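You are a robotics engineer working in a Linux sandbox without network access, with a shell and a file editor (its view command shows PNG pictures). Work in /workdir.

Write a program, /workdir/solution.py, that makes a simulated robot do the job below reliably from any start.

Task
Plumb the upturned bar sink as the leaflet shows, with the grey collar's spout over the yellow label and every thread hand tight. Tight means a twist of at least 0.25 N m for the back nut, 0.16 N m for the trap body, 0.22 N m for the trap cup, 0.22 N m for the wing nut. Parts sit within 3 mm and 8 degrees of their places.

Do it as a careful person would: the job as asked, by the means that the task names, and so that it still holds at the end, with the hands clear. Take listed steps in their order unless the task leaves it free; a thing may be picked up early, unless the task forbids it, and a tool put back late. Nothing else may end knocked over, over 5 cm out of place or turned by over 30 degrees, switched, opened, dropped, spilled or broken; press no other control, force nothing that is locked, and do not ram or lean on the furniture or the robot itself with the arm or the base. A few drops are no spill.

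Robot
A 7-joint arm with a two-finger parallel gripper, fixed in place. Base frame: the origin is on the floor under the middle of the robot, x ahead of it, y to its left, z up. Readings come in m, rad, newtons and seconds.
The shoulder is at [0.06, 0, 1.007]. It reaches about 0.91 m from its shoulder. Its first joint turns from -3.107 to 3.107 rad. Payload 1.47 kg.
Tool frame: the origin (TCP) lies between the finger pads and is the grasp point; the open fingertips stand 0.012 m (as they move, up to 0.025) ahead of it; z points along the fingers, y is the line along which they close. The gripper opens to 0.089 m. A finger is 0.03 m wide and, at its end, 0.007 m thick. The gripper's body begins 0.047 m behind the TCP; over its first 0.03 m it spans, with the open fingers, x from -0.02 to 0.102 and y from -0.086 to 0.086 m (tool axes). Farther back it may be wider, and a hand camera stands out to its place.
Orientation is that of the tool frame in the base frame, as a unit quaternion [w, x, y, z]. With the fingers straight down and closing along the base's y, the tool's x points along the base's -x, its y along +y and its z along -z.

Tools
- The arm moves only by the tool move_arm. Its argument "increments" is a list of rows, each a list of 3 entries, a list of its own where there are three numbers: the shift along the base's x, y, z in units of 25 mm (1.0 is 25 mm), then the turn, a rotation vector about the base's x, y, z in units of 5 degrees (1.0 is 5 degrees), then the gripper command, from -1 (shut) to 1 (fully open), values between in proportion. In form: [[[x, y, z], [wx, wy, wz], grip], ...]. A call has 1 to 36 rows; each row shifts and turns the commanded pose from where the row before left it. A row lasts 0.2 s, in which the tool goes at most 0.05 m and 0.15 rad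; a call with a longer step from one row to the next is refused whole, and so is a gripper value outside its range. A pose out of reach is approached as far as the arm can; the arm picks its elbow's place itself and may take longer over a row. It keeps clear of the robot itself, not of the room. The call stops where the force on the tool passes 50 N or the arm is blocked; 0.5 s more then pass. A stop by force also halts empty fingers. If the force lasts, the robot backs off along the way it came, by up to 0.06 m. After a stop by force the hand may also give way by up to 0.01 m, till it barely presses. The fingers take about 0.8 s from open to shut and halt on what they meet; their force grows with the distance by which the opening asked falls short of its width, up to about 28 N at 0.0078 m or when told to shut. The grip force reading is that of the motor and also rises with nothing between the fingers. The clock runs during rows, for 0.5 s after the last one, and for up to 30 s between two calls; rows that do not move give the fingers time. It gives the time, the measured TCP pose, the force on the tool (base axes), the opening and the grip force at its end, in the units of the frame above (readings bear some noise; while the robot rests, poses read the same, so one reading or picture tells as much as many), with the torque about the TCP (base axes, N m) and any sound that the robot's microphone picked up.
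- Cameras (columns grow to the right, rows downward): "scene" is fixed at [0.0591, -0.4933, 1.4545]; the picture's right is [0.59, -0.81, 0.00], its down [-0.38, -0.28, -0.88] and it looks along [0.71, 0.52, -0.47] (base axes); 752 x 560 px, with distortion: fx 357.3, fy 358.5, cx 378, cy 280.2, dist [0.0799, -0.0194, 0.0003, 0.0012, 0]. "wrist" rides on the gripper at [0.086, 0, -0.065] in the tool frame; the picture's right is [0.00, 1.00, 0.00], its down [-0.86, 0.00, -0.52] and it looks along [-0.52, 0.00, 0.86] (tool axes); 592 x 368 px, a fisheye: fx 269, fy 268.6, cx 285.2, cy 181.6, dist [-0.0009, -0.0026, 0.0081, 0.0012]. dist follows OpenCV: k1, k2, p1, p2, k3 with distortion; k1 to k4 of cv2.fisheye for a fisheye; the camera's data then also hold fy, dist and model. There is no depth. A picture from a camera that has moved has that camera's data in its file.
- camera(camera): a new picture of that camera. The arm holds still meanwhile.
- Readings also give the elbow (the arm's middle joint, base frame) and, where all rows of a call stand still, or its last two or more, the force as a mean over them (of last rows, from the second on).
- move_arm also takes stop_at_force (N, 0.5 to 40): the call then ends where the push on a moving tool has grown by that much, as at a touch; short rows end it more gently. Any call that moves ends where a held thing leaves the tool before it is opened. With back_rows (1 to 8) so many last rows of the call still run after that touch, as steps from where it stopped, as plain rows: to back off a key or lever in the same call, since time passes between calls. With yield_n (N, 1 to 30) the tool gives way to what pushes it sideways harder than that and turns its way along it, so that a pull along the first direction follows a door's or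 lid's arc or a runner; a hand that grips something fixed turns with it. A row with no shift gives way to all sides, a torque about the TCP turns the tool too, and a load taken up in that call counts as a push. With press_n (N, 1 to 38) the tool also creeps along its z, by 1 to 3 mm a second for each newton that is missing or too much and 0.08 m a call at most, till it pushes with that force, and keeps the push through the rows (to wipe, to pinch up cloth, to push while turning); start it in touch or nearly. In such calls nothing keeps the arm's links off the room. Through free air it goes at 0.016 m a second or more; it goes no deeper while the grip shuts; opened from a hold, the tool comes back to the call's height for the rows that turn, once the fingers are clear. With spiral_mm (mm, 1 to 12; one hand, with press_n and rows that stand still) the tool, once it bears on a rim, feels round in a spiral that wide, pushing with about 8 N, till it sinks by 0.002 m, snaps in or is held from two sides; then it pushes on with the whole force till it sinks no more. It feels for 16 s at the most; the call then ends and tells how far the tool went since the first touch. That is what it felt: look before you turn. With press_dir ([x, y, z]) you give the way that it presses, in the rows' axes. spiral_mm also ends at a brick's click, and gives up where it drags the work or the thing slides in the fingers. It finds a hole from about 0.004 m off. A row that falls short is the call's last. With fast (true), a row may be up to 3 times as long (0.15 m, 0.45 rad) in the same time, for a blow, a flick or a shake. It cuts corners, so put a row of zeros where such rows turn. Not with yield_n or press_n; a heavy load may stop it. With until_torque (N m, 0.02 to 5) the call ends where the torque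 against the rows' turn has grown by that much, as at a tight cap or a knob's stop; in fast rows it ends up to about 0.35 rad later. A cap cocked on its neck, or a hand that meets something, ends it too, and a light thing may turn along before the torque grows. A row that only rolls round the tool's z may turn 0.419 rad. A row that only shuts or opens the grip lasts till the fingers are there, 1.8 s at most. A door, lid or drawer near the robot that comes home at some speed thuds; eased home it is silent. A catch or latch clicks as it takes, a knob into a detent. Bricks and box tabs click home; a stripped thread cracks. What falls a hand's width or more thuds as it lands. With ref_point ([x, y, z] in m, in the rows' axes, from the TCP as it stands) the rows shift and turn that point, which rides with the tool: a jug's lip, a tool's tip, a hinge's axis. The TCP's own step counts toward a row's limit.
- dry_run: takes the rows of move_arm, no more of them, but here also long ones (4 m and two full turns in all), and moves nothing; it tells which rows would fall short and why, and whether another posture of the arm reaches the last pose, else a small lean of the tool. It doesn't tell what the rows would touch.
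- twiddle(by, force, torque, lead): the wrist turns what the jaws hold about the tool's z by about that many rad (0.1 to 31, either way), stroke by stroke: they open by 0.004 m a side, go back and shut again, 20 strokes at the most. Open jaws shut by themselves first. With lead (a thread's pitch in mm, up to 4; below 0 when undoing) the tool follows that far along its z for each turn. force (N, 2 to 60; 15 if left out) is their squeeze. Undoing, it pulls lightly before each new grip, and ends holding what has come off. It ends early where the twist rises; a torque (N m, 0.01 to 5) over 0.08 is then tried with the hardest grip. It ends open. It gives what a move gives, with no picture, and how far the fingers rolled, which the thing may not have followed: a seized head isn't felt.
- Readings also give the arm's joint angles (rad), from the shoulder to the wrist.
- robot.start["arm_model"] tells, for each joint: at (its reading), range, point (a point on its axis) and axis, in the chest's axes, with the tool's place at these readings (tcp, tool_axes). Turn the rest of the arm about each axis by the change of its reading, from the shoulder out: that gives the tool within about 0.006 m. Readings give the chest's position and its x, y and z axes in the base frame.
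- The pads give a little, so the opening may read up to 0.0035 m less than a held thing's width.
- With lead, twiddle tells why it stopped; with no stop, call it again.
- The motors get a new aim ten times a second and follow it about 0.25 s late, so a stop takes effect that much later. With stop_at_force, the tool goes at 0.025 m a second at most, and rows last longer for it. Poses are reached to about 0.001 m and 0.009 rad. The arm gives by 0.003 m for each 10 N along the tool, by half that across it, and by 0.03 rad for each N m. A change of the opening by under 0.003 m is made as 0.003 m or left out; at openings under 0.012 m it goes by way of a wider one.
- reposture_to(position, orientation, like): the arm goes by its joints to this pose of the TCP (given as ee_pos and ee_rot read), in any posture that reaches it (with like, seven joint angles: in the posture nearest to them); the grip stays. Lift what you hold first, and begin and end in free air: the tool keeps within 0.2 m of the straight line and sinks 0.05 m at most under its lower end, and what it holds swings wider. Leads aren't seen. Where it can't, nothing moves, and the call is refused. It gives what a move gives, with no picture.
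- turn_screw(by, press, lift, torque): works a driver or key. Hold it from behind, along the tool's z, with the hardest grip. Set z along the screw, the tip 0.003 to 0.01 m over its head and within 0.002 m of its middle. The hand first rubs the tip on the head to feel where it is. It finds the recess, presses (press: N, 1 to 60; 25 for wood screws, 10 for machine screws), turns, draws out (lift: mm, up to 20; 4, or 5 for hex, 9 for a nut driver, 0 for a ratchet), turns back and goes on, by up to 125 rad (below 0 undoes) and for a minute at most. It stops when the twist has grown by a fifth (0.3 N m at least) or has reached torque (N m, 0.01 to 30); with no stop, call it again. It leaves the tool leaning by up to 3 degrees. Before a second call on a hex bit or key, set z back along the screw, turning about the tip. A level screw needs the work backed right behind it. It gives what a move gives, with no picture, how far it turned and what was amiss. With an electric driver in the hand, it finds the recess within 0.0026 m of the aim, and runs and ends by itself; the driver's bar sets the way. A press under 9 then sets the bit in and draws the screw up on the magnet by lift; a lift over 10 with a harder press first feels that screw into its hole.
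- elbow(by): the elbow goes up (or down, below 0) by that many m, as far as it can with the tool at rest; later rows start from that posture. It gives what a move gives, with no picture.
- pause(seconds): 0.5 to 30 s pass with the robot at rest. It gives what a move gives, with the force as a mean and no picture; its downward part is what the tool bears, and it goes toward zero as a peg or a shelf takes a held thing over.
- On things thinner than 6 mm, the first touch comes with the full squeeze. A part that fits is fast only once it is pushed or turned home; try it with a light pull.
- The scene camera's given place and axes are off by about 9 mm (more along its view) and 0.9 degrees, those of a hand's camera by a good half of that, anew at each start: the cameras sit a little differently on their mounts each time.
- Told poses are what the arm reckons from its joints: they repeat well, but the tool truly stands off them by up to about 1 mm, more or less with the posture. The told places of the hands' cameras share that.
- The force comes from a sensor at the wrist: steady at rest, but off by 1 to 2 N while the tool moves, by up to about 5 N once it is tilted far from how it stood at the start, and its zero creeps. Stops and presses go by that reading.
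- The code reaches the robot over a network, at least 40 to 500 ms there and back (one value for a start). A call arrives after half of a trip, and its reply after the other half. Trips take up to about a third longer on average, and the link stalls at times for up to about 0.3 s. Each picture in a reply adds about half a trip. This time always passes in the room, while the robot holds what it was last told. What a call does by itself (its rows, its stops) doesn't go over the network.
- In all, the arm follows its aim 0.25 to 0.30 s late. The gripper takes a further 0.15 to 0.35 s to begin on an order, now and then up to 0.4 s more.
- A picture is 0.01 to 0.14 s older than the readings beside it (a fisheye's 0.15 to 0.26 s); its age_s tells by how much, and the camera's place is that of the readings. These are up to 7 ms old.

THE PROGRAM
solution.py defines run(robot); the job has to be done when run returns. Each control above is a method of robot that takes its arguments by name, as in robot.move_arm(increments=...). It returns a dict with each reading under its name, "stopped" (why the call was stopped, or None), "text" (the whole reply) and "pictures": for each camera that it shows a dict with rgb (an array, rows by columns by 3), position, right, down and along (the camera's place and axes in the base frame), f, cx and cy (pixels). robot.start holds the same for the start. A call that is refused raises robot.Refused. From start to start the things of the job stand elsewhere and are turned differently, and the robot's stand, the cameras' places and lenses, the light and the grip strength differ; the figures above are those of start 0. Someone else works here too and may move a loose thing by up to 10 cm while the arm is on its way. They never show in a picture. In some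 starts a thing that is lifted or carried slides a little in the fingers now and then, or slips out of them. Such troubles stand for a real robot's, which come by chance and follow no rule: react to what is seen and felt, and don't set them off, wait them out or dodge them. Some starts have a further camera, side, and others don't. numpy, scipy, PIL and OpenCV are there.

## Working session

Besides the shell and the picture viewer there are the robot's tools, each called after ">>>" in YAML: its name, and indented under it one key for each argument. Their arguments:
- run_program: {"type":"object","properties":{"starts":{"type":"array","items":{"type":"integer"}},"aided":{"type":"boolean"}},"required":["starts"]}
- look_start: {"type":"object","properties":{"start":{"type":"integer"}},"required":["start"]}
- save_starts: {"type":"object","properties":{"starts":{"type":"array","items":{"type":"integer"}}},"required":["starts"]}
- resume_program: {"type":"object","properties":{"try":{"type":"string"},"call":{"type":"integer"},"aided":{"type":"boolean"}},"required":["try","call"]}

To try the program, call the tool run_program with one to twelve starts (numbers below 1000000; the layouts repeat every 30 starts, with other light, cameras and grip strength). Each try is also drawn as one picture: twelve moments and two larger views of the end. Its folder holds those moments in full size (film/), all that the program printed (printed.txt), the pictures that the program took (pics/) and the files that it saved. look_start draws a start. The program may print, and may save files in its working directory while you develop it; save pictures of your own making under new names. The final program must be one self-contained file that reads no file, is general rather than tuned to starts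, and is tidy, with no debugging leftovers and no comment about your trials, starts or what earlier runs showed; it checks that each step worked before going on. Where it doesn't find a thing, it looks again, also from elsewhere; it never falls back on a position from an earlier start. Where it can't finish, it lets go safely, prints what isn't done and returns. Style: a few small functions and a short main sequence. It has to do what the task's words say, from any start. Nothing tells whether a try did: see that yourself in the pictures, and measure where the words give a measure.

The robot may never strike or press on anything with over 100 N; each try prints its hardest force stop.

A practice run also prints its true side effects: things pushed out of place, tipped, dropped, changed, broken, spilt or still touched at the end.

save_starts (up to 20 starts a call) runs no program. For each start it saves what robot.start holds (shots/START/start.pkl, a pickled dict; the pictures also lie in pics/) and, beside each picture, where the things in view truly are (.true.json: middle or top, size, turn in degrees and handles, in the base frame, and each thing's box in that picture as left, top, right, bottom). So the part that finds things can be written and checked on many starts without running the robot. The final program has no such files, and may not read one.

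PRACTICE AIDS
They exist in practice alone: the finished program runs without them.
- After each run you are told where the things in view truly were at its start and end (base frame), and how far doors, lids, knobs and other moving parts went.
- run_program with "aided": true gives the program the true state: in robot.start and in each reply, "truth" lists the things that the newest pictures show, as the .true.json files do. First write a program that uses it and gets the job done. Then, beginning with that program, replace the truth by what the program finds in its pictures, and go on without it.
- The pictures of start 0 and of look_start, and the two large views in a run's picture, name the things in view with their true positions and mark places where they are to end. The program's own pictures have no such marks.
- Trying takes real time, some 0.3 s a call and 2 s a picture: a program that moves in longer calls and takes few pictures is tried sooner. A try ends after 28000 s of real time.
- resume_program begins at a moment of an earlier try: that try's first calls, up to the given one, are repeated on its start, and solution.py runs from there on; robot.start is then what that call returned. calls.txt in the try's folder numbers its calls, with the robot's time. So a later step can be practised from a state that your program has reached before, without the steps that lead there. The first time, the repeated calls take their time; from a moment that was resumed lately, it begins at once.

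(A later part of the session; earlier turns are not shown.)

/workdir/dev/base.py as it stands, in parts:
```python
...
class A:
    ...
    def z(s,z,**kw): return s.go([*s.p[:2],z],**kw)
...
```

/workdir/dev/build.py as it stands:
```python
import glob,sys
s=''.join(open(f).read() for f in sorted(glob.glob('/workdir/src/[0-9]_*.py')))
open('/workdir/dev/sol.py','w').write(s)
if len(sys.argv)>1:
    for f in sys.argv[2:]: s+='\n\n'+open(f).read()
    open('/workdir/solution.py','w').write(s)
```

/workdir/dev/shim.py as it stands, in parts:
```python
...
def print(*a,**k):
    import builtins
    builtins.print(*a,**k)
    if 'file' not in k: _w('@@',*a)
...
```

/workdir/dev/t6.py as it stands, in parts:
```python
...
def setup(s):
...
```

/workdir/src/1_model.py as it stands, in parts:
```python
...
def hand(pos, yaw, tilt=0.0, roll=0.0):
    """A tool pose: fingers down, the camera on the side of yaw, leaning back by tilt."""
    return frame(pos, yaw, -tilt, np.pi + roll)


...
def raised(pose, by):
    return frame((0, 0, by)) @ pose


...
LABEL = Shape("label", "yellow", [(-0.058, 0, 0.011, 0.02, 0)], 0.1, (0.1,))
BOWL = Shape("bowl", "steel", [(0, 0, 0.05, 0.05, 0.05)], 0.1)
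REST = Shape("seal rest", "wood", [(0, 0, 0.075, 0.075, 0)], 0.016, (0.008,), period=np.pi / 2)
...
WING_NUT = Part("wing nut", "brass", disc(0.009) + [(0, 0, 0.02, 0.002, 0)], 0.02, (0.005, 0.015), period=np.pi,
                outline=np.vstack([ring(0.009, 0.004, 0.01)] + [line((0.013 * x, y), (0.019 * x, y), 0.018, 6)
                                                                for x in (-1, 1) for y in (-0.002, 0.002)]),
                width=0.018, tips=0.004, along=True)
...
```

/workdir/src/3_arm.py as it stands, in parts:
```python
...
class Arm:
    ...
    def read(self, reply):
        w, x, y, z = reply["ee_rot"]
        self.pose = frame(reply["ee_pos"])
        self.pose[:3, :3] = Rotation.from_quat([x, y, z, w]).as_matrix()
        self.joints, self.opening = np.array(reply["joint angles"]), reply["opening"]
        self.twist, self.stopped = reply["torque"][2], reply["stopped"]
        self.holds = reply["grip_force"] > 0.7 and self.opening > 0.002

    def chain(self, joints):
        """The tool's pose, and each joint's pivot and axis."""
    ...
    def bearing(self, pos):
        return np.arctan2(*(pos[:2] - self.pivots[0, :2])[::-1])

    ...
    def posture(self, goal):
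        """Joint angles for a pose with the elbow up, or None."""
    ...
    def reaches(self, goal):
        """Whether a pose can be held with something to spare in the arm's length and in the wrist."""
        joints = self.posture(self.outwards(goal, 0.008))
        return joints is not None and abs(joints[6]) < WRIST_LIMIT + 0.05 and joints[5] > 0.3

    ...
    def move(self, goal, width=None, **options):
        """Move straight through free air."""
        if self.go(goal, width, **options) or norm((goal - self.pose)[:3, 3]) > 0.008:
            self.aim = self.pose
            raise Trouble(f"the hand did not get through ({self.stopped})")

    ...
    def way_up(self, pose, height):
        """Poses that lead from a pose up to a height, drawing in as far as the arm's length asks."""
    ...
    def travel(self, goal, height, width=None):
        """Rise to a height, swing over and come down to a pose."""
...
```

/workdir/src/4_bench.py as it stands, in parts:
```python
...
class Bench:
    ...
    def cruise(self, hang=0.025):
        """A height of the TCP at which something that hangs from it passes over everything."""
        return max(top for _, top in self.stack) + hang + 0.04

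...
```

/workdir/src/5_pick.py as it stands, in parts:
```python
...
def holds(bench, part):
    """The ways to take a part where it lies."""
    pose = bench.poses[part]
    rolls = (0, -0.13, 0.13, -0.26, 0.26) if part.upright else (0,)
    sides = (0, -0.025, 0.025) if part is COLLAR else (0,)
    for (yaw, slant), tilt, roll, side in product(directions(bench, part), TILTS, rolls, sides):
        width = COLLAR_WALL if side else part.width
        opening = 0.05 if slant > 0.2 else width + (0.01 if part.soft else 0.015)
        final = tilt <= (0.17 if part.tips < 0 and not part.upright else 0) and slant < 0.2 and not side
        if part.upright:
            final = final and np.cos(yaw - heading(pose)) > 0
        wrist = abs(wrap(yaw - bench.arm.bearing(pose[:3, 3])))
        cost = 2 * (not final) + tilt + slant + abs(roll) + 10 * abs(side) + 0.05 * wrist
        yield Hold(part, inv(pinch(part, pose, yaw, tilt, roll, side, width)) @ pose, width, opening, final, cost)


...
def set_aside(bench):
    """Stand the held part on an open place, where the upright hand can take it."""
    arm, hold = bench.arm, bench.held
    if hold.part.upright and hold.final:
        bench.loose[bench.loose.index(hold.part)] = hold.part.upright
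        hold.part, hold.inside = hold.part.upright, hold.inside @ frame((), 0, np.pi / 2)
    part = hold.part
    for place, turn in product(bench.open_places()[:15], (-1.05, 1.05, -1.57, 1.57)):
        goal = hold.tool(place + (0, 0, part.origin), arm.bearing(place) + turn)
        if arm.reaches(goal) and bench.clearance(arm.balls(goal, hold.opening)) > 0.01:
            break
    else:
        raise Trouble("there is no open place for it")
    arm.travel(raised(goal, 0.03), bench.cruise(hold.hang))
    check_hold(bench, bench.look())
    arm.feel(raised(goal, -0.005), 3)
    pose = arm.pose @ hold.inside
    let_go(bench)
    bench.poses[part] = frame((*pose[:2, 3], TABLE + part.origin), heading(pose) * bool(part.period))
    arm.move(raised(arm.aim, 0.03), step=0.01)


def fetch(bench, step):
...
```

```bash
cd /workdir; python3 - <<'E'
p='src/3_arm.py'; s=open(p).read()
s=s.replace('joints[5] > 0.3','joints[5] > 0.15'); open(p,'w').write(s)
p='src/1_model.py'; s=open(p).read()
s=s.replace('[(0, 0, 0.05, 0.05, 0.05)], 0.1)','[(0, 0, 0.047, 0.047, 0.05)], 0.1)'); open(p,'w').write(s)
p='src/5_pick.py'; s=open(p).read()
s=s.replace('width + (0.01 if part.soft else 0.015)','width + (0.01 if part.soft else 0.012 if part is WING_NUT else 0.015)'); open(p,'w').write(s)
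E
python3 dev/build.py x dev/shim.py; cd dev; python3 t6.py 0 1 8 10 17 20 22 21 9 7| tail -n +2
cat > t8.py <<'E'
# dips and bulges of joint-space swings
from t6 import *
b=setup(1); arm=b.arm; rng=np.random.default_rng(0); W=[]
for i in range(300):
    P=[]
    h=rng.choice([0.96,1.0,1.07])
    for k in range(2):
        az=rng.uniform(-0.6,1.1); r=rng.uniform(0.3,0.7); t=rng.choice([0,0,0.3,0.8,np.pi/2]); yaw=az+(rng.uniform(-2.8,2.8) if t==0 else rng.choice([-1.05,1.05]) if t>1 else rng.choice([0,1.05,-1.57]))
        g=hand((0.06+r*np.cos(az),r*np.sin(az),0.8),yaw,t)
        if not arm.reaches(g): break
        P.append((arm.way_up(g,h)[-1],t))
    if len(P)<2: continue
    q=[arm.posture(p) for p,t in P]
    if q[0] is None or q[1] is None: print('noik',[(np.round(p[:3,3],2),t) for p,t in P]); continue
    zs=[arm.chain(q[0]+(q[1]-q[0])*u)[0][:3,3] for u in np.linspace(0,1,15)]
    W.append((round(min(z[2] for z in zs)-h,3),round(max(norm(z[:2]-(0.06,0)) for z in zs),2),round(P[0][1],1),round(P[1][1],1),[round(norm(p[:2,3]-(0.06,0)),2) for p,t in P]))
W.sort(); print(len(W)); [print(*w) for w in W[:14]]; print([w for w in W if w[2]==0 and w[3]==0][:3]); print(max(w[1] for w in W))
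E
python3 t8.py 2>&1 | sed 's/np.float64//g'
```

```text
0 wash/0/11>8 disc/0/17>13 nut/0/13>1 gask/0/5>16 coll/0/25>14 gask/0/42>16 nut*/15/67 body*/0/16 seal/0/82>7 tube/0/43>12 cup/0/79>27 3
1 wash/0/11>8 disc/0/71>13 nut/0/74>1 gask/0/5>16 coll*/29/36 gask/0/41>16 nut*/5/31 body/0/86 seal/0/82>7 tube/0/63>12 cup*/5/101 4
8 wash/0/10>8 disc/0/29>13 nut/0/53>1 gask/0/6>16 coll/0/30>13 gask/0/42>16 nut*/22/59 body/0/14 seal/0/82>7 tube/0/79>12 cup/0/67>27 3
10 wash/0/11>8 disc/0/19>13 nut/0/74>1 gask/0/5>16 coll/0/49>13 gask/0/41>16 nut*/22/67 body/0/49 seal/0/82>7 tube/0/39>12 cup/0/102>27 3
17 wash/0/11>8 disc/0/23>13 nut/0/13>1 gask/0/5>16 coll/0/71>14 gask/0/41>16 nut*/5/69 body/0/86 seal/0/82>7 tube/0/56>12 cup/0/15>27 2
20 wash/0/11>8 disc/0/39>13 nut*/10/10 gask/0/5>16 coll*/22/51 gask/0/41>16 nut*/48/47 body/0/34 seal/0/82>7 tube/0/84>12 cup/0/70>27 5
22 wash/0/10>8 disc/0/24>13 nut/0/16>1 gask/0/5>16 coll*/15/39 gask/0/28>16 nut*/42/54 body/0/17 seal/0/82>7 tube/0/77>12 cup/0/73>27 4
21 wash/0/11>8 disc/0/25>13 nut/0/23>1 gask/0/5>16 coll*/42/40 gask/0/41>16 nut*/5/37 body/0/68 seal/0/82>7 tube*/22/74 cup/0/102>27 5
9 wash/0/11>8 disc/0/71>13 nut/0/74>1 gask/0/5>16 coll*/5/71 gask/0/41>16 nut/0/69>14 body/0/31 seal/0/82>7 tube/0/61>12 cup/0/47>27 2
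7 wash/0/11>8 disc/0/22>13 nut/0/74>1 gask/0/5>16 coll*/10/46 gask/0/41>16 nut/0/51>14 body/0/39 seal/0/82>7 tube/0/38>12 cup/0/102>27 2
216
-0.193 0.63 1.6 1.6 [(0.63), (0.5)]
-0.183 0.58 1.6 1.6 [(0.46), (0.58)]
-0.125 0.59 1.6 0.8 [(0.59), (0.59)]
-0.12 0.63 1.6 0.8 [(0.63), (0.54)]
-0.117 0.57 1.6 0.8 [(0.57), (0.47)]
-0.117 0.63 0.8 1.6 [(0.5), (0.63)]
-0.105 0.51 0.8 1.6 [(0.38), (0.51)]
-0.101 0.46 0.8 1.6 [(0.33), (0.46)]
-0.095 0.53 1.6 0.8 [(0.53), (0.31)]
-0.084 0.63 0.8 1.6 [(0.37), (0.63)]
-0.082 0.45 1.6 0.3 [(0.45), (0.45)]
-0.082 0.62 0.3 1.6 [(0.62), (0.52)]
-0.081 0.51 0.3 1.6 [(0.51), (0.49)]
-0.081 0.62 1.6 0.3 [(0.46), (0.62)]
[((-0.0), (0.32), (0.0), (0.0), [(0.32), (0.32)]), ((-0.0), (0.35), (0.0), (0.0), [(0.3), (0.35)]), ((-0.0), (0.36), (0.0), (0.0), [(0.36), (0.32)])]
0.64
```

```bash
cd /workdir/dev; sed -i 's/\[0,0,0.3,0.8,np.pi\/2\]/[0,0.3,0.8,0.5]/' t8.py; python3 t8.py 2>&1 | sed 's/np.float64//g' | head -12
cd ..; python3 - <<'E'
p='src/5_pick.py'; s=open(p).read()
s=s.replace('''    arm.travel(raised(goal, 0.03), bench.cruise(hold.hang))
''','''    height = bench.cruise(hold.hang)
    upright = hand((*place[:2], height), arm.bearing(place) + turn)
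    arm.travel(upright, height)
    arm.travel(raised(goal, 0.03), height)
''')
s=s.replace('''    arm.move(raised(arm.aim, 0.03), step=0.01)
''','''    arm.move(raised(arm.aim, 0.03), step=0.01)
    arm.travel(upright, height)
''')
open(p,'w').write(s)
E
python3 dev/build.py x dev/shim.py
```

```text
194
-0.068 0.6 0.8 0.8 [(0.6), (0.54)]
-0.062 0.56 0.8 0.8 [(0.56), (0.54)]
-0.062 0.62 0.8 0.8 [(0.62), (0.52)]
-0.06 0.56 0.8 0.8 [(0.56), (0.5)]
-0.058 0.43 0.8 0.8 [(0.43), (0.43)]
-0.048 0.54 0.8 0.8 [(0.54), (0.43)]
-0.045 0.46 0.8 0.5 [(0.33), (0.46)]
-0.044 0.62 0.8 0.5 [(0.62), (0.55)]
-0.043 0.54 0.5 0.8 [(0.54), (0.33)]
-0.043 0.59 0.5 0.8 [(0.55), (0.59)]
-0.04 0.66 0.8 0.5 [(0.54), (0.66)]
```

>>> run_program:
  starts: [60,61,68,80]
  aided: true

```text
start 60: the program ran to its end; ended at 112 s after 80 calls; force stops 0; side effects: none; picture: runs/029_start60/film.png
truly, at the start (base frame, m): bar sink middle [0.669, 0.109, 0.818], turned 85.0 degrees; black gasket middle [0.462, 0.439, 0.758], turned -86.0 degrees; overflow collar middle [0.688, 0.331, 0.749], turned -160.0 degrees; black gasket middle [0.467, 0.363, 0.758], turned -86.0 degrees; dip tube middle [0.599, -0.135, 0.777], turned 4.0 degrees; red seal middle [0.537, 0.445, 0.758], turned -86.0 degrees; blue washer middle [0.543, 0.369, 0.758], turned -86.0 degrees; clamp disc middle [0.66, -0.232, 0.744], turned -144.0 degrees; back nut middle [0.677, 0.454, 0.746], turned 168.0 degrees; trap body middle [0.706, -0.113, 0.765], turned 11.0 degrees; trap cup middle [0.507, -0.146, 0.768], turned 95.0 degrees; wing nut middle [0.483, -0.233, 0.75], turned 23.0 degrees
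truly, at the end (base frame, m): bar sink middle [0.669, 0.109, 0.818], turned 85.0 degrees; black gasket middle [0.462, 0.439, 0.758], turned -86.0 degrees; overflow collar middle [0.688, 0.331, 0.749], turned -160.0 degrees; black gasket middle [0.467, 0.363, 0.758], turned -86.0 degrees; dip tube middle [0.599, -0.135, 0.777], turned 4.0 degrees; red seal middle [0.537, 0.445, 0.758], turned -86.0 degrees; blue washer middle [0.677, 0.218, 0.746], turned -101.0 degrees; clamp disc middle [0.66, -0.232, 0.744], turned -144.0 degrees; back nut middle [0.677, 0.454, 0.746], turned 168.0 degrees; trap body middle [0.706, -0.113, 0.765], turned 11.0 degrees; trap cup middle [0.507, -0.146, 0.768], turned 95.0 degrees; wing nut middle [0.483, -0.233, 0.75], turned 23.0 degrees; seal rest middle [0.502, 0.404, 0.748], turned -86.0 degrees; waste leaflet middle [0.971, 0.126, 0.873], turned -104.0 degrees
Stopped: the hand did not get through (stopped in row 3: the held thing left the tool; the commanded pose is now the measured one). Not done: blue washer, clamp disc, wing nut, lower black gasket, overflow collar, upper black gasket, back nut, trap body, red seal, dip tube, trap cup

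start 61: the program ran to its end; ended at 409 s after 250 calls; force stops 0; side effects: none; picture: runs/029_start61/film.png
truly, at the start (base frame, m): bar sink middle [0.474, 0.238, 0.818], turned -89.0 degrees; black gasket middle [0.402, 0.537, 0.758], turned -91.0 degrees; overflow collar middle [0.52, 0.653, 0.749], turned -38.0 degrees; black gasket middle [0.4, 0.461, 0.758], turned -91.0 degrees; dip tube middle [0.329, 0.042, 0.777], turned -28.0 degrees; red seal middle [0.478, 0.535, 0.758], turned -91.0 degrees; blue washer middle [0.476, 0.459, 0.758], turned -91.0 degrees; clamp disc middle [0.608, -0.094, 0.744], turned -147.0 degrees; back nut middle [0.41, 0.627, 0.746], turned -99.0 degrees; trap body middle [0.653, 0.155, 0.765], turned -93.0 degrees; trap cup middle [0.782, 0.008, 0.768], turned 150.0 degrees; wing nut middle [0.479, -0.048, 0.75], turned 82.0 degrees; seal rest middle [0.439, 0.498, 0.748], turned -91.0 degrees
truly, at the end (base frame, m): bar sink middle [0.475, 0.239, 0.818], turned -89.0 degrees; black gasket middle [0.402, 0.537, 0.758], turned -91.0 degrees; overflow collar middle [0.52, 0.653, 0.749], turned -38.0 degrees; black gasket middle [0.471, 0.267, 0.89], turned -154.0 degrees; dip tube middle [0.329, 0.042, 0.777], turned -28.0 degrees; red seal middle [0.478, 0.535, 0.758], turned -91.0 degrees; clamp disc middle [0.476, 0.129, 0.752], turned 134.0 degrees; back nut middle [0.41, 0.627, 0.746], turned -99.0 degrees; trap body middle [0.653, 0.155, 0.765], turned -93.0 degrees; trap cup middle [0.782, 0.008, 0.768], turned 150.0 degrees; wing nut middle [0.476, 0.129, 0.767], turned -80.0 degrees; seal rest middle [0.439, 0.498, 0.748], turned -91.0 degrees; waste leaflet middle [0.858,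 0.294, 0.873], turned -95.0 degrees
t=None n=76 fitted blue washer  bar sink [0.475, 0.239, 0.818] -89.0 0 | blue washer [0.477, 0.128, 0.746] 87.0 0
t=None n=107 fitted clamp disc  bar sink [0.475, 0.239, 0.818] -89.0 0 | clamp disc [0.477, 0.129, 0.752] 134.0 0
t=None n=217 fitted wing nut  bar sink [0.475, 0.238, 0.818] -89.0 0 | wing nut [0.476, 0.128, 0.767] -80.0 0
Stopped: the hand did not get through (stopped in row 2: the held thing left the tool; the commanded pose is now the measured one). Not done: lower black gasket, overflow collar, upper black gasket, back nut, trap body, red seal, dip tube, trap cup

start 68: the program ran to its end; ended at 362 s after 237 calls; force stops 0; side effects: waste gasket2 is still touched; picture: runs/029_start68/film.png
truly, at the start (base frame, m): bar sink middle [0.454, 0.063, 0.818], turned -167.0 degrees; black gasket middle [0.376, 0.346, 0.758], turned -73.0 degrees; overflow collar middle [0.632, 0.299, 0.749], turned 40.0 degrees; black gasket middle [0.399, 0.273, 0.758], turned -73.0 degrees; dip tube middle [0.696, -0.173, 0.777], turned -43.0 degrees; red seal middle [0.449, 0.369, 0.758], turned -73.0 degrees; blue washer middle [0.471, 0.296, 0.758], turned -73.0 degrees; clamp disc middle [0.679, 0.008, 0.744], turned -151.0 degrees; back nut middle [0.715, 0.448, 0.746], turned -3.0 degrees; trap body middle [0.458, -0.172, 0.765], turned -108.0 degrees; trap cup middle [0.574, -0.154, 0.768], turned 168.0 degrees; wing nut middle [0.535, -0.288, 0.75], turned 146.0 degrees; seal rest middle [0.424, 0.321, 0.748], turned -73.0 degrees
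truly, at the end (base frame, m): bar sink middle [0.453, 0.063, 0.818], turned -168.0 degrees; black gasket middle [0.376, 0.346, 0.758], turned -73.0 degrees; overflow collar middle [0.632, 0.299, 0.749], turned 40.0 degrees; black gasket middle [0.484, 0.071, 1.015], turned -172.0 degrees; dip tube middle [0.696, -0.173, 0.777], turned -43.0 degrees; red seal middle [0.449, 0.369, 0.758], turned -73.0 degrees; blue washer middle [0.345, 0.039, 0.746], turned 19.0 degrees; clamp disc middle [0.347, 0.04, 0.752], turned 53.0 degrees; back nut middle [0.715, 0.448, 0.746], turned -3.0 degrees; trap body middle [0.458, -0.172, 0.765], turned -108.0 degrees; trap cup middle [0.574, -0.154, 0.768], turned 168.0 degrees; wing nut middle [0.346, 0.04, 0.767], turned -150.0 degrees; seal rest middle [0.424, 0.321, 0.748], turned -73.0 degrees; waste leaflet middle [0.854, 0.115, 0.873], turned -82.0 degrees
t=None n=70 fitted blue washer  bar sink [0.454, 0.063, 0.818] -167.0 0 | blue washer [0.346, 0.039, 0.746] 19.0 0
t=None n=97 fitted clamp disc  bar sink [0.454, 0.063, 0.818] -167.0 0 | clamp disc [0.348, 0.04, 0.752] 53.0 0
t=None n=206 fitted wing nut  bar sink [0.454, 0.063, 0.818] -168.0 0 | wing nut [0.347, 0.039, 0.767] -150.0 0
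Stopped: the hand did not get through (stopped in row 4: the held thing left the tool; the commanded pose is now the measured one). Not done: lower black gasket, overflow collar, upper black gasket, back nut, trap body, red seal, dip tube, trap cup

start 80: the program ran to its end; ended at 647 s after 379 calls; force stops 0; side effects: none; picture: runs/029_start80/film.png
truly, at the start (base frame, m): bar sink middle [0.511, 0.205, 0.818], turned -97.0 degrees; black gasket middle [0.464, 0.503, 0.758], turned -89.0 degrees; overflow collar middle [0.724, 0.416, 0.749], turned -27.0 degrees; black gasket middle [0.465, 0.427, 0.758], turned -89.0 degrees; dip tube middle [0.657, -0.031, 0.777], turned -168.0 degrees; red seal middle [0.54, 0.504, 0.758], turned -89.0 degrees; blue washer middle [0.541, 0.428, 0.758], turned -89.0 degrees; clamp disc middle [0.494, -0.187, 0.744], turned 118.0 degrees; back nut middle [0.639, 0.642, 0.746], turned 67.0 degrees; trap body middle [0.509, -0.041, 0.765], turned -11.0 degrees; trap cup middle [0.723, 0.174, 0.768], turned 79.0 degrees; wing nut middle [0.7, -0.088, 0.75], turned 8.0 degrees
truly, at the end (base frame, m): bar sink middle [0.511, 0.205, 0.818], turned -97.0 degrees; black gasket middle [0.515, 0.24, 0.865], turned -151.0 degrees; overflow collar middle [0.518, 0.253, 0.854], turned -103.0 degrees; black gasket middle [0.516, 0.24, 0.842], turned -148.0 degrees; dip tube middle [0.657, -0.031, 0.777], turned -168.0 degrees; red seal middle [0.54, 0.504, 0.758], turned -89.0 degrees; blue washer middle [0.498, 0.096, 0.746], turned 84.0 degrees; clamp disc middle [0.499, 0.096, 0.752], turned 40.0 degrees; back nut middle [0.639, 0.642, 0.746], turned 67.0 degrees; trap body middle [0.509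, -0.041, 0.765], turned -11.0 degrees; trap cup middle [0.723, 0.174, 0.768], turned 79.0 degrees; wing nut middle [0.498, 0.095, 0.767], turned 99.0 degrees; seal rest middle [0.503, 0.465, 0.748], turned -89.0 degrees; waste leaflet middle [0.897, 0.169, 0.873], turned -89.0 degrees
t=None n=75 fitted blue washer  bar sink [0.511, 0.205, 0.818] -97.0 0 | blue washer [0.497, 0.096, 0.746] 84.0 0
t=None n=103 fitted clamp disc  bar sink [0.511, 0.205, 0.818] -97.0 0 | clamp disc [0.498, 0.096, 0.752] 40.0 0
t=None n=254 fitted wing nut  bar sink [0.511, 0.205, 0.818] -97.0 0 | wing nut [0.498, 0.095, 0.767] 99.0 0
t=None n=287 fitted lower black gasket  bar sink [0.511, 0.205, 0.818] -97.0 0 | black gasket [0.464, 0.503, 0.758] -89.0 0 | black gasket [0.515, 0.24, 0.842] -148.0 0
t=None n=347 fitted overflow collar  bar sink [0.511, 0.205, 0.818] -97.0 0 | overflow collar [0.518, 0.253, 0.854] -103.0 0
Stopped: the hand did not get through (stopped in row 3: the held thing left the tool; the commanded pose is now the measured one). Not done: upper black gasket, back nut, trap body, red seal, dip tube, trap cup
```

```bash
cd /workdir; ls runs/029_start80; cut -c1-210 runs/029_start60/log.txt | sed -n '40,100p'
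```

```text
calls.txt
film
film.png
log.txt
pics
printed.txt
solution.py
40 49.8 survey>travel mov [0.6692, 0.079, 0.9496] y2.13 t0 j-1.99 F[-0.1, 0.1, 0.0] T0.0 o0.0888 g0.0 
41 survey camera
42 51.4 survey>travel mov [0.669, 0.0791, 0.9991] y2.13 t0 j-1.99 F[0.1, 0.3, -0.7] T0.0 o0.0888 g0.1 
43 52.7 survey>travel mov [0.615, 0.0722, 1.0001] y2.13 t0 j-1.99 F[0.1, 0.0, -0.2] T0.01 o0.0888 g0.0 
44 53.7 survey>travel rep [0.6184, 0.0481, 1.0003] y2.13 t0 j-2.04 F[-0.1, 0.0, -0.2] T0.0 o0.0888 g0.0 
45 54.7 survey>travel mov [0.6185, 0.0476, 1.0004] y2.13 t0 j-2.04 F[-0.1, 0.2, -0.3] T0.01 o0.0888 g0.0 
46 survey camera
47 62.3 pick_up>travel rep [0.5044, 0.3402, 0.9614] y1.67 t0 j-1.01 F[0.0, 0.2, -0.5] T0.01 o0.0888 g0.1 
48 63.4 pick_up>travel mov [0.543, 0.3691, 0.9606] y1.68 t0 j-1.01 F[-0.1, -0.1, 0.0] T0.0 o0.0567 g0.2 
49 65.0 pick_up>travel mov [0.5433, 0.3692, 0.8297] y1.67 t0 j-1.00 F[0.0, 0.4, 0.3] T0.0 o0.0567 g0.0 
50 66.0 pick_up>travel mov [0.5428, 0.3689, 0.8293] y1.68 t0 j-1.00 F[-0.1, 0.2, -0.2] T0.0 o0.0567 g0.1 
51 pick_up camera
## locate blue washer score=0.84 share=0.75 at [0.5434 0.3699 0.756 ] yaw 0.0 ERR [0.4 0.9 0. ] 86.0 tilt 0
52 67.4 pick_up mov [0.5434, 0.3696, 0.7957] y1.67 t0 j-1.00 F[0.0, 0.1, -0.2] T0.0 o0.0567 g0.1 
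53 68.6 pick_up>settle mov [0.5435, 0.3697, 0.7961] y1.68 t0 j-1.00 F[0.0, 0.0, -0.2] T0.0 o0.0567 g0.0 
54 70.8 pick_up>feel mov [0.5433, 0.37, 0.7785] y1.68 t0 j-1.01 F[-0.2, 0.1, -0.1] T0.01 o0.0567 g0.1 
55 73.1 pick_up>grip mov [0.5433, 0.37, 0.7785] y1.68 t0 j-1.01 F[0.1, 0.2, 0.0] T0.0 o0.0421 g8.2 
56 75.0 line_up>travel mov [0.5433, 0.3702, 0.9613] y1.68 t0 j-1.01 F[-0.1, 0.5, 0.1] T0.0 o0.0421 g8.2 
57 76.2 line_up>travel mov [0.5046, 0.3401, 0.9603] y1.68 t0 j-1.01 F[-0.2, 0.0, -0.6] T0.01 o0.0421 g7.7 
58 77.5 line_up>travel rep [0.5873, 0.1852, 0.9616] y1.48 t0 j-1.15 F[-0.2, -0.1, -0.6] T0.0 o0.0416 g7.3 
59 78.5 line_up>travel mov [0.5872, 0.1863, 0.9609] y1.48 t0 j-1.14 F[-0.3, 0.1, -0.5] T0.0 o0.0416 g7.6 
60 line_up camera
## track sink share=0.57 at [0.6662 0.0743 0.74  ] yaw 85.3 ERR [0.3 0.1 0. ] 0.3 tilt 0
61 79.8 line_up>travel rep [0.5872, 0.1863, 0.9608] y1.48 t0 j-1.14 F[-0.2, 0.1, -0.5] T0.0 o0.0416 g8.0 
62 81.2 line_up>travel mov [0.678, 0.2191, 0.9622] y1.49 t0 j-1.14 F[-0.1, 0.3, 0.2] T0.0 o0.0416 g7.7 
63 82.3 line_up>travel mov [0.678, 0.2191, 0.9121] y1.49 t0 j-1.14 F[-0.1, 0.2, 0.1] T0.0 o0.0416 g7.3 
64 83.6 line_up>travel mov [0.678, 0.2185, 0.8414] y1.49 t0 j-1.13 F[-0.2, 0.1, -0.5] T0.01 o0.0416 g7.6 
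65 84.6 line_up>travel mov [0.6781, 0.2185, 0.8418] y1.49 t0 j-1.13 F[-0.1, 0.0, -0.2] T0.0 o0.0416 g7.8 
66 line_up camera
## track sink share=0.64 at [0.6667 0.0738 0.74  ] yaw 85.4 ERR [ 0.7 -0.3  0. ] 0.4 tilt 0
## hold blue washer  at [0.678  0.2184 0.8193] yaw -10.8 ERR [0.  0.4 0.3] 90.2 tilt 0
## plan blue washer share=0.39 shift=[0.44 0.6  0.  ] at [0.6787 0.2188 0.8193] yaw -10.8 ERR [0.7 0.8 0.3] 90.2 tilt 0
## full blue washer share=0.4 shift=[-3.03  0.06  4.08] pitch=-5.33 at [0.6778 0.2154 0.8152] yaw -10.7 ERR [-0.2 -2.6 -3.8] 90.3 tilt 0
67 86.2 line_up mov [0.6774, 0.2182, 0.8212] y1.49 t0 j-1.13 F[-0.3, 0.2, 0.0] T0.01 o0.0416 g7.9 
68 87.4 line_up mov [0.6776, 0.218, 0.8032] y1.49 t0 j-1.13 F[0.0, 0.2, -0.3] T0.0 o0.0416 g7.6 
69 89.6 lower>feel mov [0.6778, 0.2186, 0.794] y1.49 t0 j-1.13 F[-0.1, 0.6, -0.6] T0.01 o0.0416 g7.4 STOP stopped in row 8: the force on the tool changed by as much as was asked; the commanded pose now lies on 
70 92.0 lower mov press_n [0.6777, 0.2186, 0.7851] y1.49 t0 j-1.13 F[-0.3, 2.8, 1.7] T0.0 o0.0416 g7.8 
71 94.8 lower>feel mov [0.6779, 0.2186, 0.7679] y1.49 t0 j-1.13 F[-3.2, 2.1, 5.8] T0.0 o0.0416 g7.4 
72 97.8 let_go>grip mov [0.678, 0.2187, 0.768] y1.49 t0 j-1.13 F[-0.1, 0.1, -0.3] T0.0 o0.0572 g0.1 
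73 99.2 push_home mov [0.6785, 0.2183, 0.8097] y1.49 t0 j-1.13 F[0.1, 0.3, -0.3] T0.0 o0.0572 g0.1 
74 101.5 push_home>grip mov [0.6786, 0.2185, 0.8097] y1.49 t0 j-1.13 F[0.1, 0.2, -0.3] T0.01 o0.0219 g0.0 
75 105.7 push_home>feel mov [0.6792, 0.2185, 0.7732] y1.49 t0 j-1.13 F[-7.2, -2.9, 16.2] T0.04 o0.0232 g3.4 
## push blue washer over=-0.04
76 106.8 push_home mov [0.6783, 0.2179, 0.7924] y1.49 t0 j-1.13 F[0.2, 0.0, 0.0] T0.0 o0.0219 g0.1 STOP stopped in row 3: the held thing left the tool; the commanded pose is now the measured one
@@ Stopped: the hand did not get through (stopped in row 3: the held thing left the tool; the commanded pose is now the measured one). Not done: blue washer, clamp disc, wing nut, lower black gasket, overflow c
77 108.0  mov [0.6782, 0.2184, 0.8617] y1.49 t0 j-1.13 F[-0.2, 0.2, -0.6] T0.0 o0.0219 g0.1 
78 109.2  mov [0.6781, 0.2185, 0.9315] y1.49 t0 j-1.13 F[0.3, -0.1, -0.7] T0.0 o0.0219 g0.1 
79 110.4  mov [0.6781, 0.2183, 0.9938] y1.49 t0 j-1.13 F[0.0, 0.6, -0.7] T0.0 o0.0219 g0.1 
80 111.9  mov [0.5873, 0.186, 0.9957] y1.49 t0 j-1.13 F[0.1, 0.4, 0.1] T0.01 o0.0219 g0.1 
```

```bash
cd /workdir; for s in 61 68 80; do echo == $s; grep -h '^##\|^@@\|REFUSED' runs/029_start$s/log.txt | grep -v 'stroke\|^@@ t=' | cut -c1-190; done
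```

```text
== 61
## locate blue washer score=0.84 share=0.73 at [0.4763 0.459  0.756 ] yaw 0.0 ERR [0.3 0.  0. ] 91.0 tilt 0
## track sink share=0.62 at [0.4729 0.2725 0.74  ] yaw -88.9 ERR [-0.5 -0.5  0. ] 0.1 tilt 0
## track sink share=0.62 at [0.4733 0.2725 0.74  ] yaw -89.2 ERR [-0.1 -0.5  0. ] -0.2 tilt 0
## hold blue washer  at [0.4756 0.1269 0.819 ] yaw -178.8 ERR [-0.4 -1.1  0. ] 91.2 tilt 0
## plan blue washer share=0.41 shift=[ 0.64 -0.04  0.  ] at [0.4757 0.1263 0.819 ] yaw -178.8 ERR [-0.3 -1.7  0. ] 91.2 tilt 0
## full blue washer share=0.43 shift=[-4.54  0.53  5.56] pitch=-6.35 at [0.475  0.1314 0.8134] yaw -178.8 ERR [-1.   3.4 -5.6] 91.2 tilt 0
## push blue washer over=-0.08
## fitted blue washer  bar sink [0.475, 0.239, 0.818] -89.0 0 | blue washer [0.477, 0.128, 0.746] 87.0 0
## locate clamp disc score=0.71 share=0.67 at [ 0.6081 -0.0946  0.74  ] yaw 0.0 ERR [ 0.1 -0.6  0.5] 147.0 tilt 0
## track sink share=0.62 at [0.4746 0.2728 0.74  ] yaw -89.2 ERR [ 0.2 -1.2  0. ] -0.2 tilt 0
## track sink share=0.67 at [0.4745 0.2737 0.74  ] yaw -89.2 ERR [ 0.1 -0.2  0. ] -0.2 tilt 0
## hold clamp disc  at [0.4772 0.1268 0.8192] yaw -79.3 ERR [ 0.2 -0.2 -0.3] 146.7 tilt 0
## plan clamp disc share=0.53 shift=[0.66 0.51 0.  ] at [0.4767 0.1261 0.8192] yaw -79.3 ERR [-0.3 -0.9 -0.3] 146.7 tilt 0
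## full clamp disc share=0.64 shift=[-3.45  0.66  3.96] pitch=-2.08 at [0.4766 0.1302 0.8153] yaw -79.2 ERR [-0.4  3.2 -4.2] 146.8 tilt 0
## fitted clamp disc  bar sink [0.475, 0.239, 0.818] -89.0 0 | clamp disc [0.477, 0.129, 0.752] 134.0 0
## locate wing nut score=0.33 share=0.57 at [ 0.4793 -0.0489  0.74  ] yaw 82.6 ERR [ 0.3 -0.9  0. ] 0.6 tilt 0
## track sink share=0.74 at [0.4749 0.2733 0.74  ] yaw -89.2 ERR [ 0.5 -0.7  0. ] -0.2 tilt 0
## track sink share=0.62 at [0.4743 0.2737 0.74  ] yaw -89.3 ERR [-0.  -0.3  0. ] -0.3 tilt 0
## hold wing nut  at [0.4769 0.1279 0.8186] yaw -54.9 ERR [-0.1 -0.1 -0.4] 0.1 tilt 0
## plan wing nut share=0.34 shift=[-0.93 -0.41  0.  ] at [0.4767 0.1289 0.8186] yaw -54.9 ERR [-0.3  0.9 -0.4] 0.1 tilt 0
## full wing nut share=0.51 shift=[-6.67  0.77  8.94] pitch=10.1 at [0.4724 0.1329 0.8096] yaw -55.0 ERR [-4.6  4.9 -9.4] 0.0 tilt 0
## fitted wing nut  bar sink [0.475, 0.238, 0.818] -89.0 0 | wing nut [0.476, 0.128, 0.767] -80.0 0
## locate lower black gasket score=0.72 share=0.49 at [0.4002 0.4611 0.756 ] yaw 0.0 ERR [0.2 0.1 0.5] 91.0 tilt 0
## track sink share=1.0 at [0.4738 0.2731 0.74  ] yaw -89.4 ERR [-0.6  0.1  0. ] -0.4 tilt 0
## hold lower black gasket  at [0.4327 0.2471 0.9409] yaw -56.6 ERR [0.7 0.1 0.4] 91.4 tilt 0
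## push lower black gasket over=49.86
## push lower black gasket over=42.57
@@ Stopped: the hand did not get through (stopped in row 2: the held thing left the tool; the commanded pose is now the measured one). Not done: lower black gasket, overflow collar, upper bl
== 68
## locate blue washer score=0.85 share=0.7 at [0.471  0.2968 0.756 ] yaw 0.0 ERR [-0.   0.8  0. ] 73.0 tilt 0
## track sink share=0.61 at [0.4876 0.07   0.74  ] yaw -167.6 ERR [-0.5 -0.9  0. ] -0.6 tilt 0
## track sink share=0.58 at [0.4881 0.0705 0.74  ] yaw -167.5 ERR [ 0.  -0.3  0. ] -0.5 tilt 0
## hold blue washer  at [0.3467 0.0395 0.819 ] yaw 96.9 ERR [-1.3 -0.5 -0. ] 72.9 tilt 1
## plan blue washer share=0.45 shift=[-0.01 -0.19  0.  ] at [0.3467 0.0394 0.819 ] yaw 96.9 ERR [-1.3 -0.6 -0. ] 72.9 tilt 1
## full blue washer share=0.4 shift=[-2.84 -0.56  2.84] pitch=-4.93 at [0.3495 0.0402 0.8162] yaw 96.9 ERR [ 1.5  0.2 -2.8] 72.9 tilt 1
## push blue washer over=-0.06
## fitted blue washer  bar sink [0.454, 0.063, 0.818] -167.0 0 | blue washer [0.346, 0.039, 0.746] 19.0 0
## locate clamp disc score=0.7 share=0.51 at [0.6798 0.0077 0.74  ] yaw 0.0 ERR [ 0.8 -0.3  0.5] 151.0 tilt 0
## track sink share=0.63 at [0.4878 0.07   0.74  ] yaw -167.6 ERR [-0.3 -0.8  0. ] -0.6 tilt 0
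## track sink share=0.57 at [0.4884 0.0704 0.74  ] yaw -167.5 ERR [ 0.3 -0.5  0. ] -0.5 tilt 0
## hold clamp disc  at [0.3488 0.0396 0.8188] yaw -156.7 ERR [-0.2 -0.4  0.3] 150.3 tilt 0
## plan clamp disc share=0.46 shift=[ 0.28 -0.47 -0.  ] at [0.3488 0.0391 0.8188] yaw -156.7 ERR [-0.2 -0.9  0.3] 150.3 tilt 0
## full clamp disc share=0.56 shift=[-3.42 -0.39  3.04] pitch=-1.82 at [0.3521 0.0407 0.8157] yaw -156.7 ERR [ 3.1  0.7 -2.8] 150.3 tilt 0
## fitted clamp disc  bar sink [0.454, 0.063, 0.818] -167.0 0 | clamp disc [0.348, 0.04, 0.752] 53.0 0
## locate wing nut score=0.28 share=0.45 at [ 0.5348 -0.2868  0.74  ] yaw 144.2 ERR [-0.2  1.2  0. ] -1.8 tilt 0
## track sink share=0.45 at [0.4882 0.0705 0.74  ] yaw -167.5 ERR [ 0.1 -0.3  0. ] -0.5 tilt 0
## track sink share=0.39 at [0.4879 0.0704 0.74  ] yaw -167.4 ERR [-0.2 -0.4  0. ] -0.4 tilt 0
## hold wing nut  at [0.3464 0.0385 0.8191] yaw -133.3 ERR [-0.6 -0.5  0.1] -1.3 tilt 0
## plan wing nut share=0.38 shift=[-0.36  0.57 -0.  ] at [0.3465 0.0379 0.8191] yaw -133.3 ERR [-0.5 -1.1  0.1] -1.3 tilt 0
## full wing nut share=0.38 shift=[ 0.93  0.44 -0.63] pitch=3.99 at [0.3473 0.0389 0.8197] yaw -133.4 ERR [ 0.3 -0.1  0.7] -1.4 tilt 0
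## fitted wing nut  bar sink [0.454, 0.063, 0.818] -168.0 0 | wing nut [0.347, 0.039, 0.767] -150.0 0
## locate lower black gasket score=0.71 share=0.44 at [0.3982 0.2746 0.756 ] yaw 0.0 ERR [-0.8  1.6  0.5] 73.0 tilt 0
## track sink share=1.0 at [0.488  0.0707 0.74  ] yaw -167.5 ERR [-0.2  0.4  0. ] 0.5 tilt 0
## hold lower black gasket  at [0.4386 0.0616 0.9409] yaw -97.7 ERR [ 1.6  0.6 -0.6] 72.3 tilt 0
## push lower black gasket over=48.37
## push lower black gasket over=-6.29
@@ Stopped: the hand did not get through (stopped in row 4: the held thing left the tool; the commanded pose is now the measured one). Not done: lower black gasket, overflow collar, upper bl
== 80
## locate blue washer score=0.85 share=0.79 at [0.5419 0.4282 0.756 ] yaw 0.0 ERR [0.9 0.2 0. ] 89.0 tilt 0
## track sink share=0.62 at [0.5152 0.2391 0.74  ] yaw -96.5 ERR [-0.1 -0.6  0. ] 0.5 tilt 0
## track sink share=0.61 at [0.5151 0.2391 0.74  ] yaw -96.5 ERR [-0.1 -0.7  0. ] 0.5 tilt 0
## hold blue washer  at [0.4987 0.0947 0.8191] yaw 173.5 ERR [ 0.7 -1.3  0.1] 89.5 tilt 0
## plan blue washer share=0.42 shift=[0.22 0.07 0.  ] at [0.4986 0.0945 0.8191] yaw 173.5 ERR [ 0.6 -1.5  0.1] 89.5 tilt 0
## full blue washer share=0.4 shift=[-1.18  0.18  1.88] pitch=-3.68 at [0.4987 0.0959 0.8172] yaw 173.5 ERR [ 0.7 -0.1 -1.8] 89.5 tilt 0
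## push blue washer over=0.3
## fitted blue washer  bar sink [0.511, 0.205, 0.818] -97.0 0 | blue washer [0.497, 0.096, 0.746] 84.0 0
## locate clamp disc score=0.75 share=0.59 at [ 0.4949 -0.188   0.74  ] yaw 0.0 ERR [ 0.9 -1.   0.5] -118.0 tilt 0
## track sink share=0.61 at [0.5154 0.2387 0.74  ] yaw -96.7 ERR [ 0.2 -1.1  0. ] 0.3 tilt 0
## track sink share=0.58 at [0.5151 0.2391 0.74  ] yaw -96.5 ERR [-0.1 -0.7  0. ] 0.5 tilt 0
## hold clamp disc  at [0.4988 0.0949 0.8195] yaw -72.9 ERR [ 0.8 -1.1  0. ] -113.9 tilt 0
## plan clamp disc share=0.35 shift=[0.27 0.4  0.  ] at [0.4983 0.0946 0.8195] yaw -72.9 ERR [ 0.3 -1.4 -0. ] -113.9 tilt 0
## full clamp disc share=0.65 shift=[-3.05  0.05  3.41] pitch=-2.02 at [0.4991 0.0979 0.8161] yaw -72.9 ERR [ 1.1  1.9 -3.4] -113.9 tilt 0
## fitted clamp disc  bar sink [0.511, 0.205, 0.818] -97.0 0 | clamp disc [0.498, 0.096, 0.752] 40.0 0
## locate wing nut score=0.32 share=0.5 at [ 0.7002 -0.0894  0.74  ] yaw 8.2 ERR [ 0.2 -1.4  0. ] 0.2 tilt 0
## hold wing nut  at [ 0.6304 -0.1804  0.7707] yaw -54.7 ERR [ 0.4 -1.4 -0.3] 1.3 tilt 0
## plan wing nut share=0.36 shift=[-0.93  0.66  0.  ] at [ 0.6295 -0.1796  0.7707] yaw -54.7 ERR [-0.5 -0.6 -0.3] 1.3 tilt 0
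## full wing nut share=0.46 shift=[-8.77 -0.4  12.47] pitch=11.99 at [ 0.6289 -0.1717  0.7582] yaw -54.2 ERR [ -1.1   7.3 -12.8] 1.8 tilt 0
## locate wing nut score=0.41 share=0.45 at [ 0.6308 -0.1794  0.74  ] yaw 123.4 ERR [ 0.8 -0.4  0. ] 179.4 tilt 0
## track sink share=0.42 at [0.5154 0.2388 0.74  ] yaw -96.6 ERR [ 0.1 -0.9  0. ] 0.4 tilt 0
## track sink share=0.32 at [0.5156 0.2388 0.74  ] yaw -96.6 ERR [ 0.3 -0.9  0. ] 0.4 tilt 0
## hold wing nut  at [0.4983 0.0952 0.8187] yaw 117.6 ERR [ 0.3 -0.8 -0.3] -0.4 tilt 0
## plan wing nut share=0.4 shift=[0.07 0.02 0.  ] at [0.4983 0.0953 0.8187] yaw 117.6 ERR [ 0.3 -0.7 -0.3] -0.4 tilt 0
## full wing nut share=0.45 shift=[-1.56  0.07  2.08] pitch=5.77 at [0.4991 0.0939 0.8166] yaw 117.5 ERR [ 1.1 -2.1 -2.4] -0.5 tilt 0
## fitted wing nut  bar sink [0.511, 0.205, 0.818] -97.0 0 | wing nut [0.498, 0.095, 0.767] 99.0 0
## locate lower black gasket score=0.73 share=0.46 at [0.466  0.4274 0.756 ] yaw 0.0 ERR [1.  0.4 0.5] 89.0 tilt 0
## track sink share=1.0 at [0.5154 0.2389 0.74  ] yaw -96.7 ERR [ 0.1 -0.8  0. ] 0.3 tilt 0
## hold lower black gasket  at [0.4715 0.2154 0.9405] yaw -62.4 ERR [1.5 0.4 0. ] 88.6 tilt 0
## push lower black gasket over=0.16
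## fitted lower black gasket  bar sink [0.511, 0.205, 0.818] -97.0 0 | black gasket [0.464, 0.503, 0.758] -89.0 0 | black gasket [0.515, 0.24, 0.842] -148.0 0
## locate overflow collar score=0.54 share=0.73 at [0.7373 0.4094 0.74  ] yaw 155.3 ERR [ 0.9 -0.3  0. ] 2.3 tilt 0
## hold overflow collar  at [ 0.63   -0.1796  0.7701] yaw 45.7 ERR [ 0.4 -2.2  0.1] -2.3 tilt 0
## plan overflow collar share=0.34 shift=[-0.92  0.52 -0.  ] at [ 0.6293 -0.1788  0.7698] yaw 45.7 ERR [-0.3 -1.4 -0.2] -2.3 tilt 0
## full overflow collar share=0.43 shift=[-4.27 -0.28  1.74] pitch=-4.61 at [ 0.6296 -0.1763  0.7669] yaw 45.6 ERR [-0.1  1.1 -3.1] -2.4 tilt 0
## locate overflow collar score=0.39 share=0.62 at [ 0.6299 -0.1784  0.74  ] yaw 50.5 ERR [ 0.2 -1.   0. ] 2.5 tilt 0
## track sink share=1.0 at [0.5154 0.2391 0.74  ] yaw -96.7 ERR [ 0.2 -0.7  0. ] 0.3 tilt 0
## hold overflow collar  at [0.4731 0.2128 0.9406] yaw 83.2 ERR [ 0.2 -0.6  0.6] 6.2 tilt 2
## plan overflow collar share=0.34 shift=[0.69 0.62 0.  ] at [0.474  0.2126 0.9406] yaw 83.2 ERR [ 1.1 -0.8  0.6] 6.2 tilt 2
## full overflow collar share=0.58 shift=[-1.45 -0.14  2.07] pitch=-3.3 at [0.4718 0.2121 0.9385] yaw 83.2 ERR [-1.1 -1.2 -1.5] 6.2 tilt 2
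## fitted overflow collar  bar sink [0.511, 0.205, 0.818] -97.0 0 | overflow collar [0.518, 0.253, 0.854] -103.0 0
## locate upper black gasket score=0.76 share=0.51 at [0.4647 0.5032 0.756 ] yaw 0.0 ERR [0.7 0.2 0.5] 89.0 tilt 0
## track sink share=1.0 at [0.5154 0.2388 0.74  ] yaw -96.6 ERR [ 0.1 -1.   0. ] 0.4 tilt 0
## hold upper black gasket  at [0.4717 0.2156 0.9409] yaw -62.0 ERR [ 0.7 -0.4 -0.6] 89.0 tilt 0
## push upper black gasket over=-0.21
@@ Stopped: the hand did not get through (stopped in row 3: the held thing left the tool; the commanded pose is now the measured one). Not done: upper black gasket, back nut, trap body, red 
```

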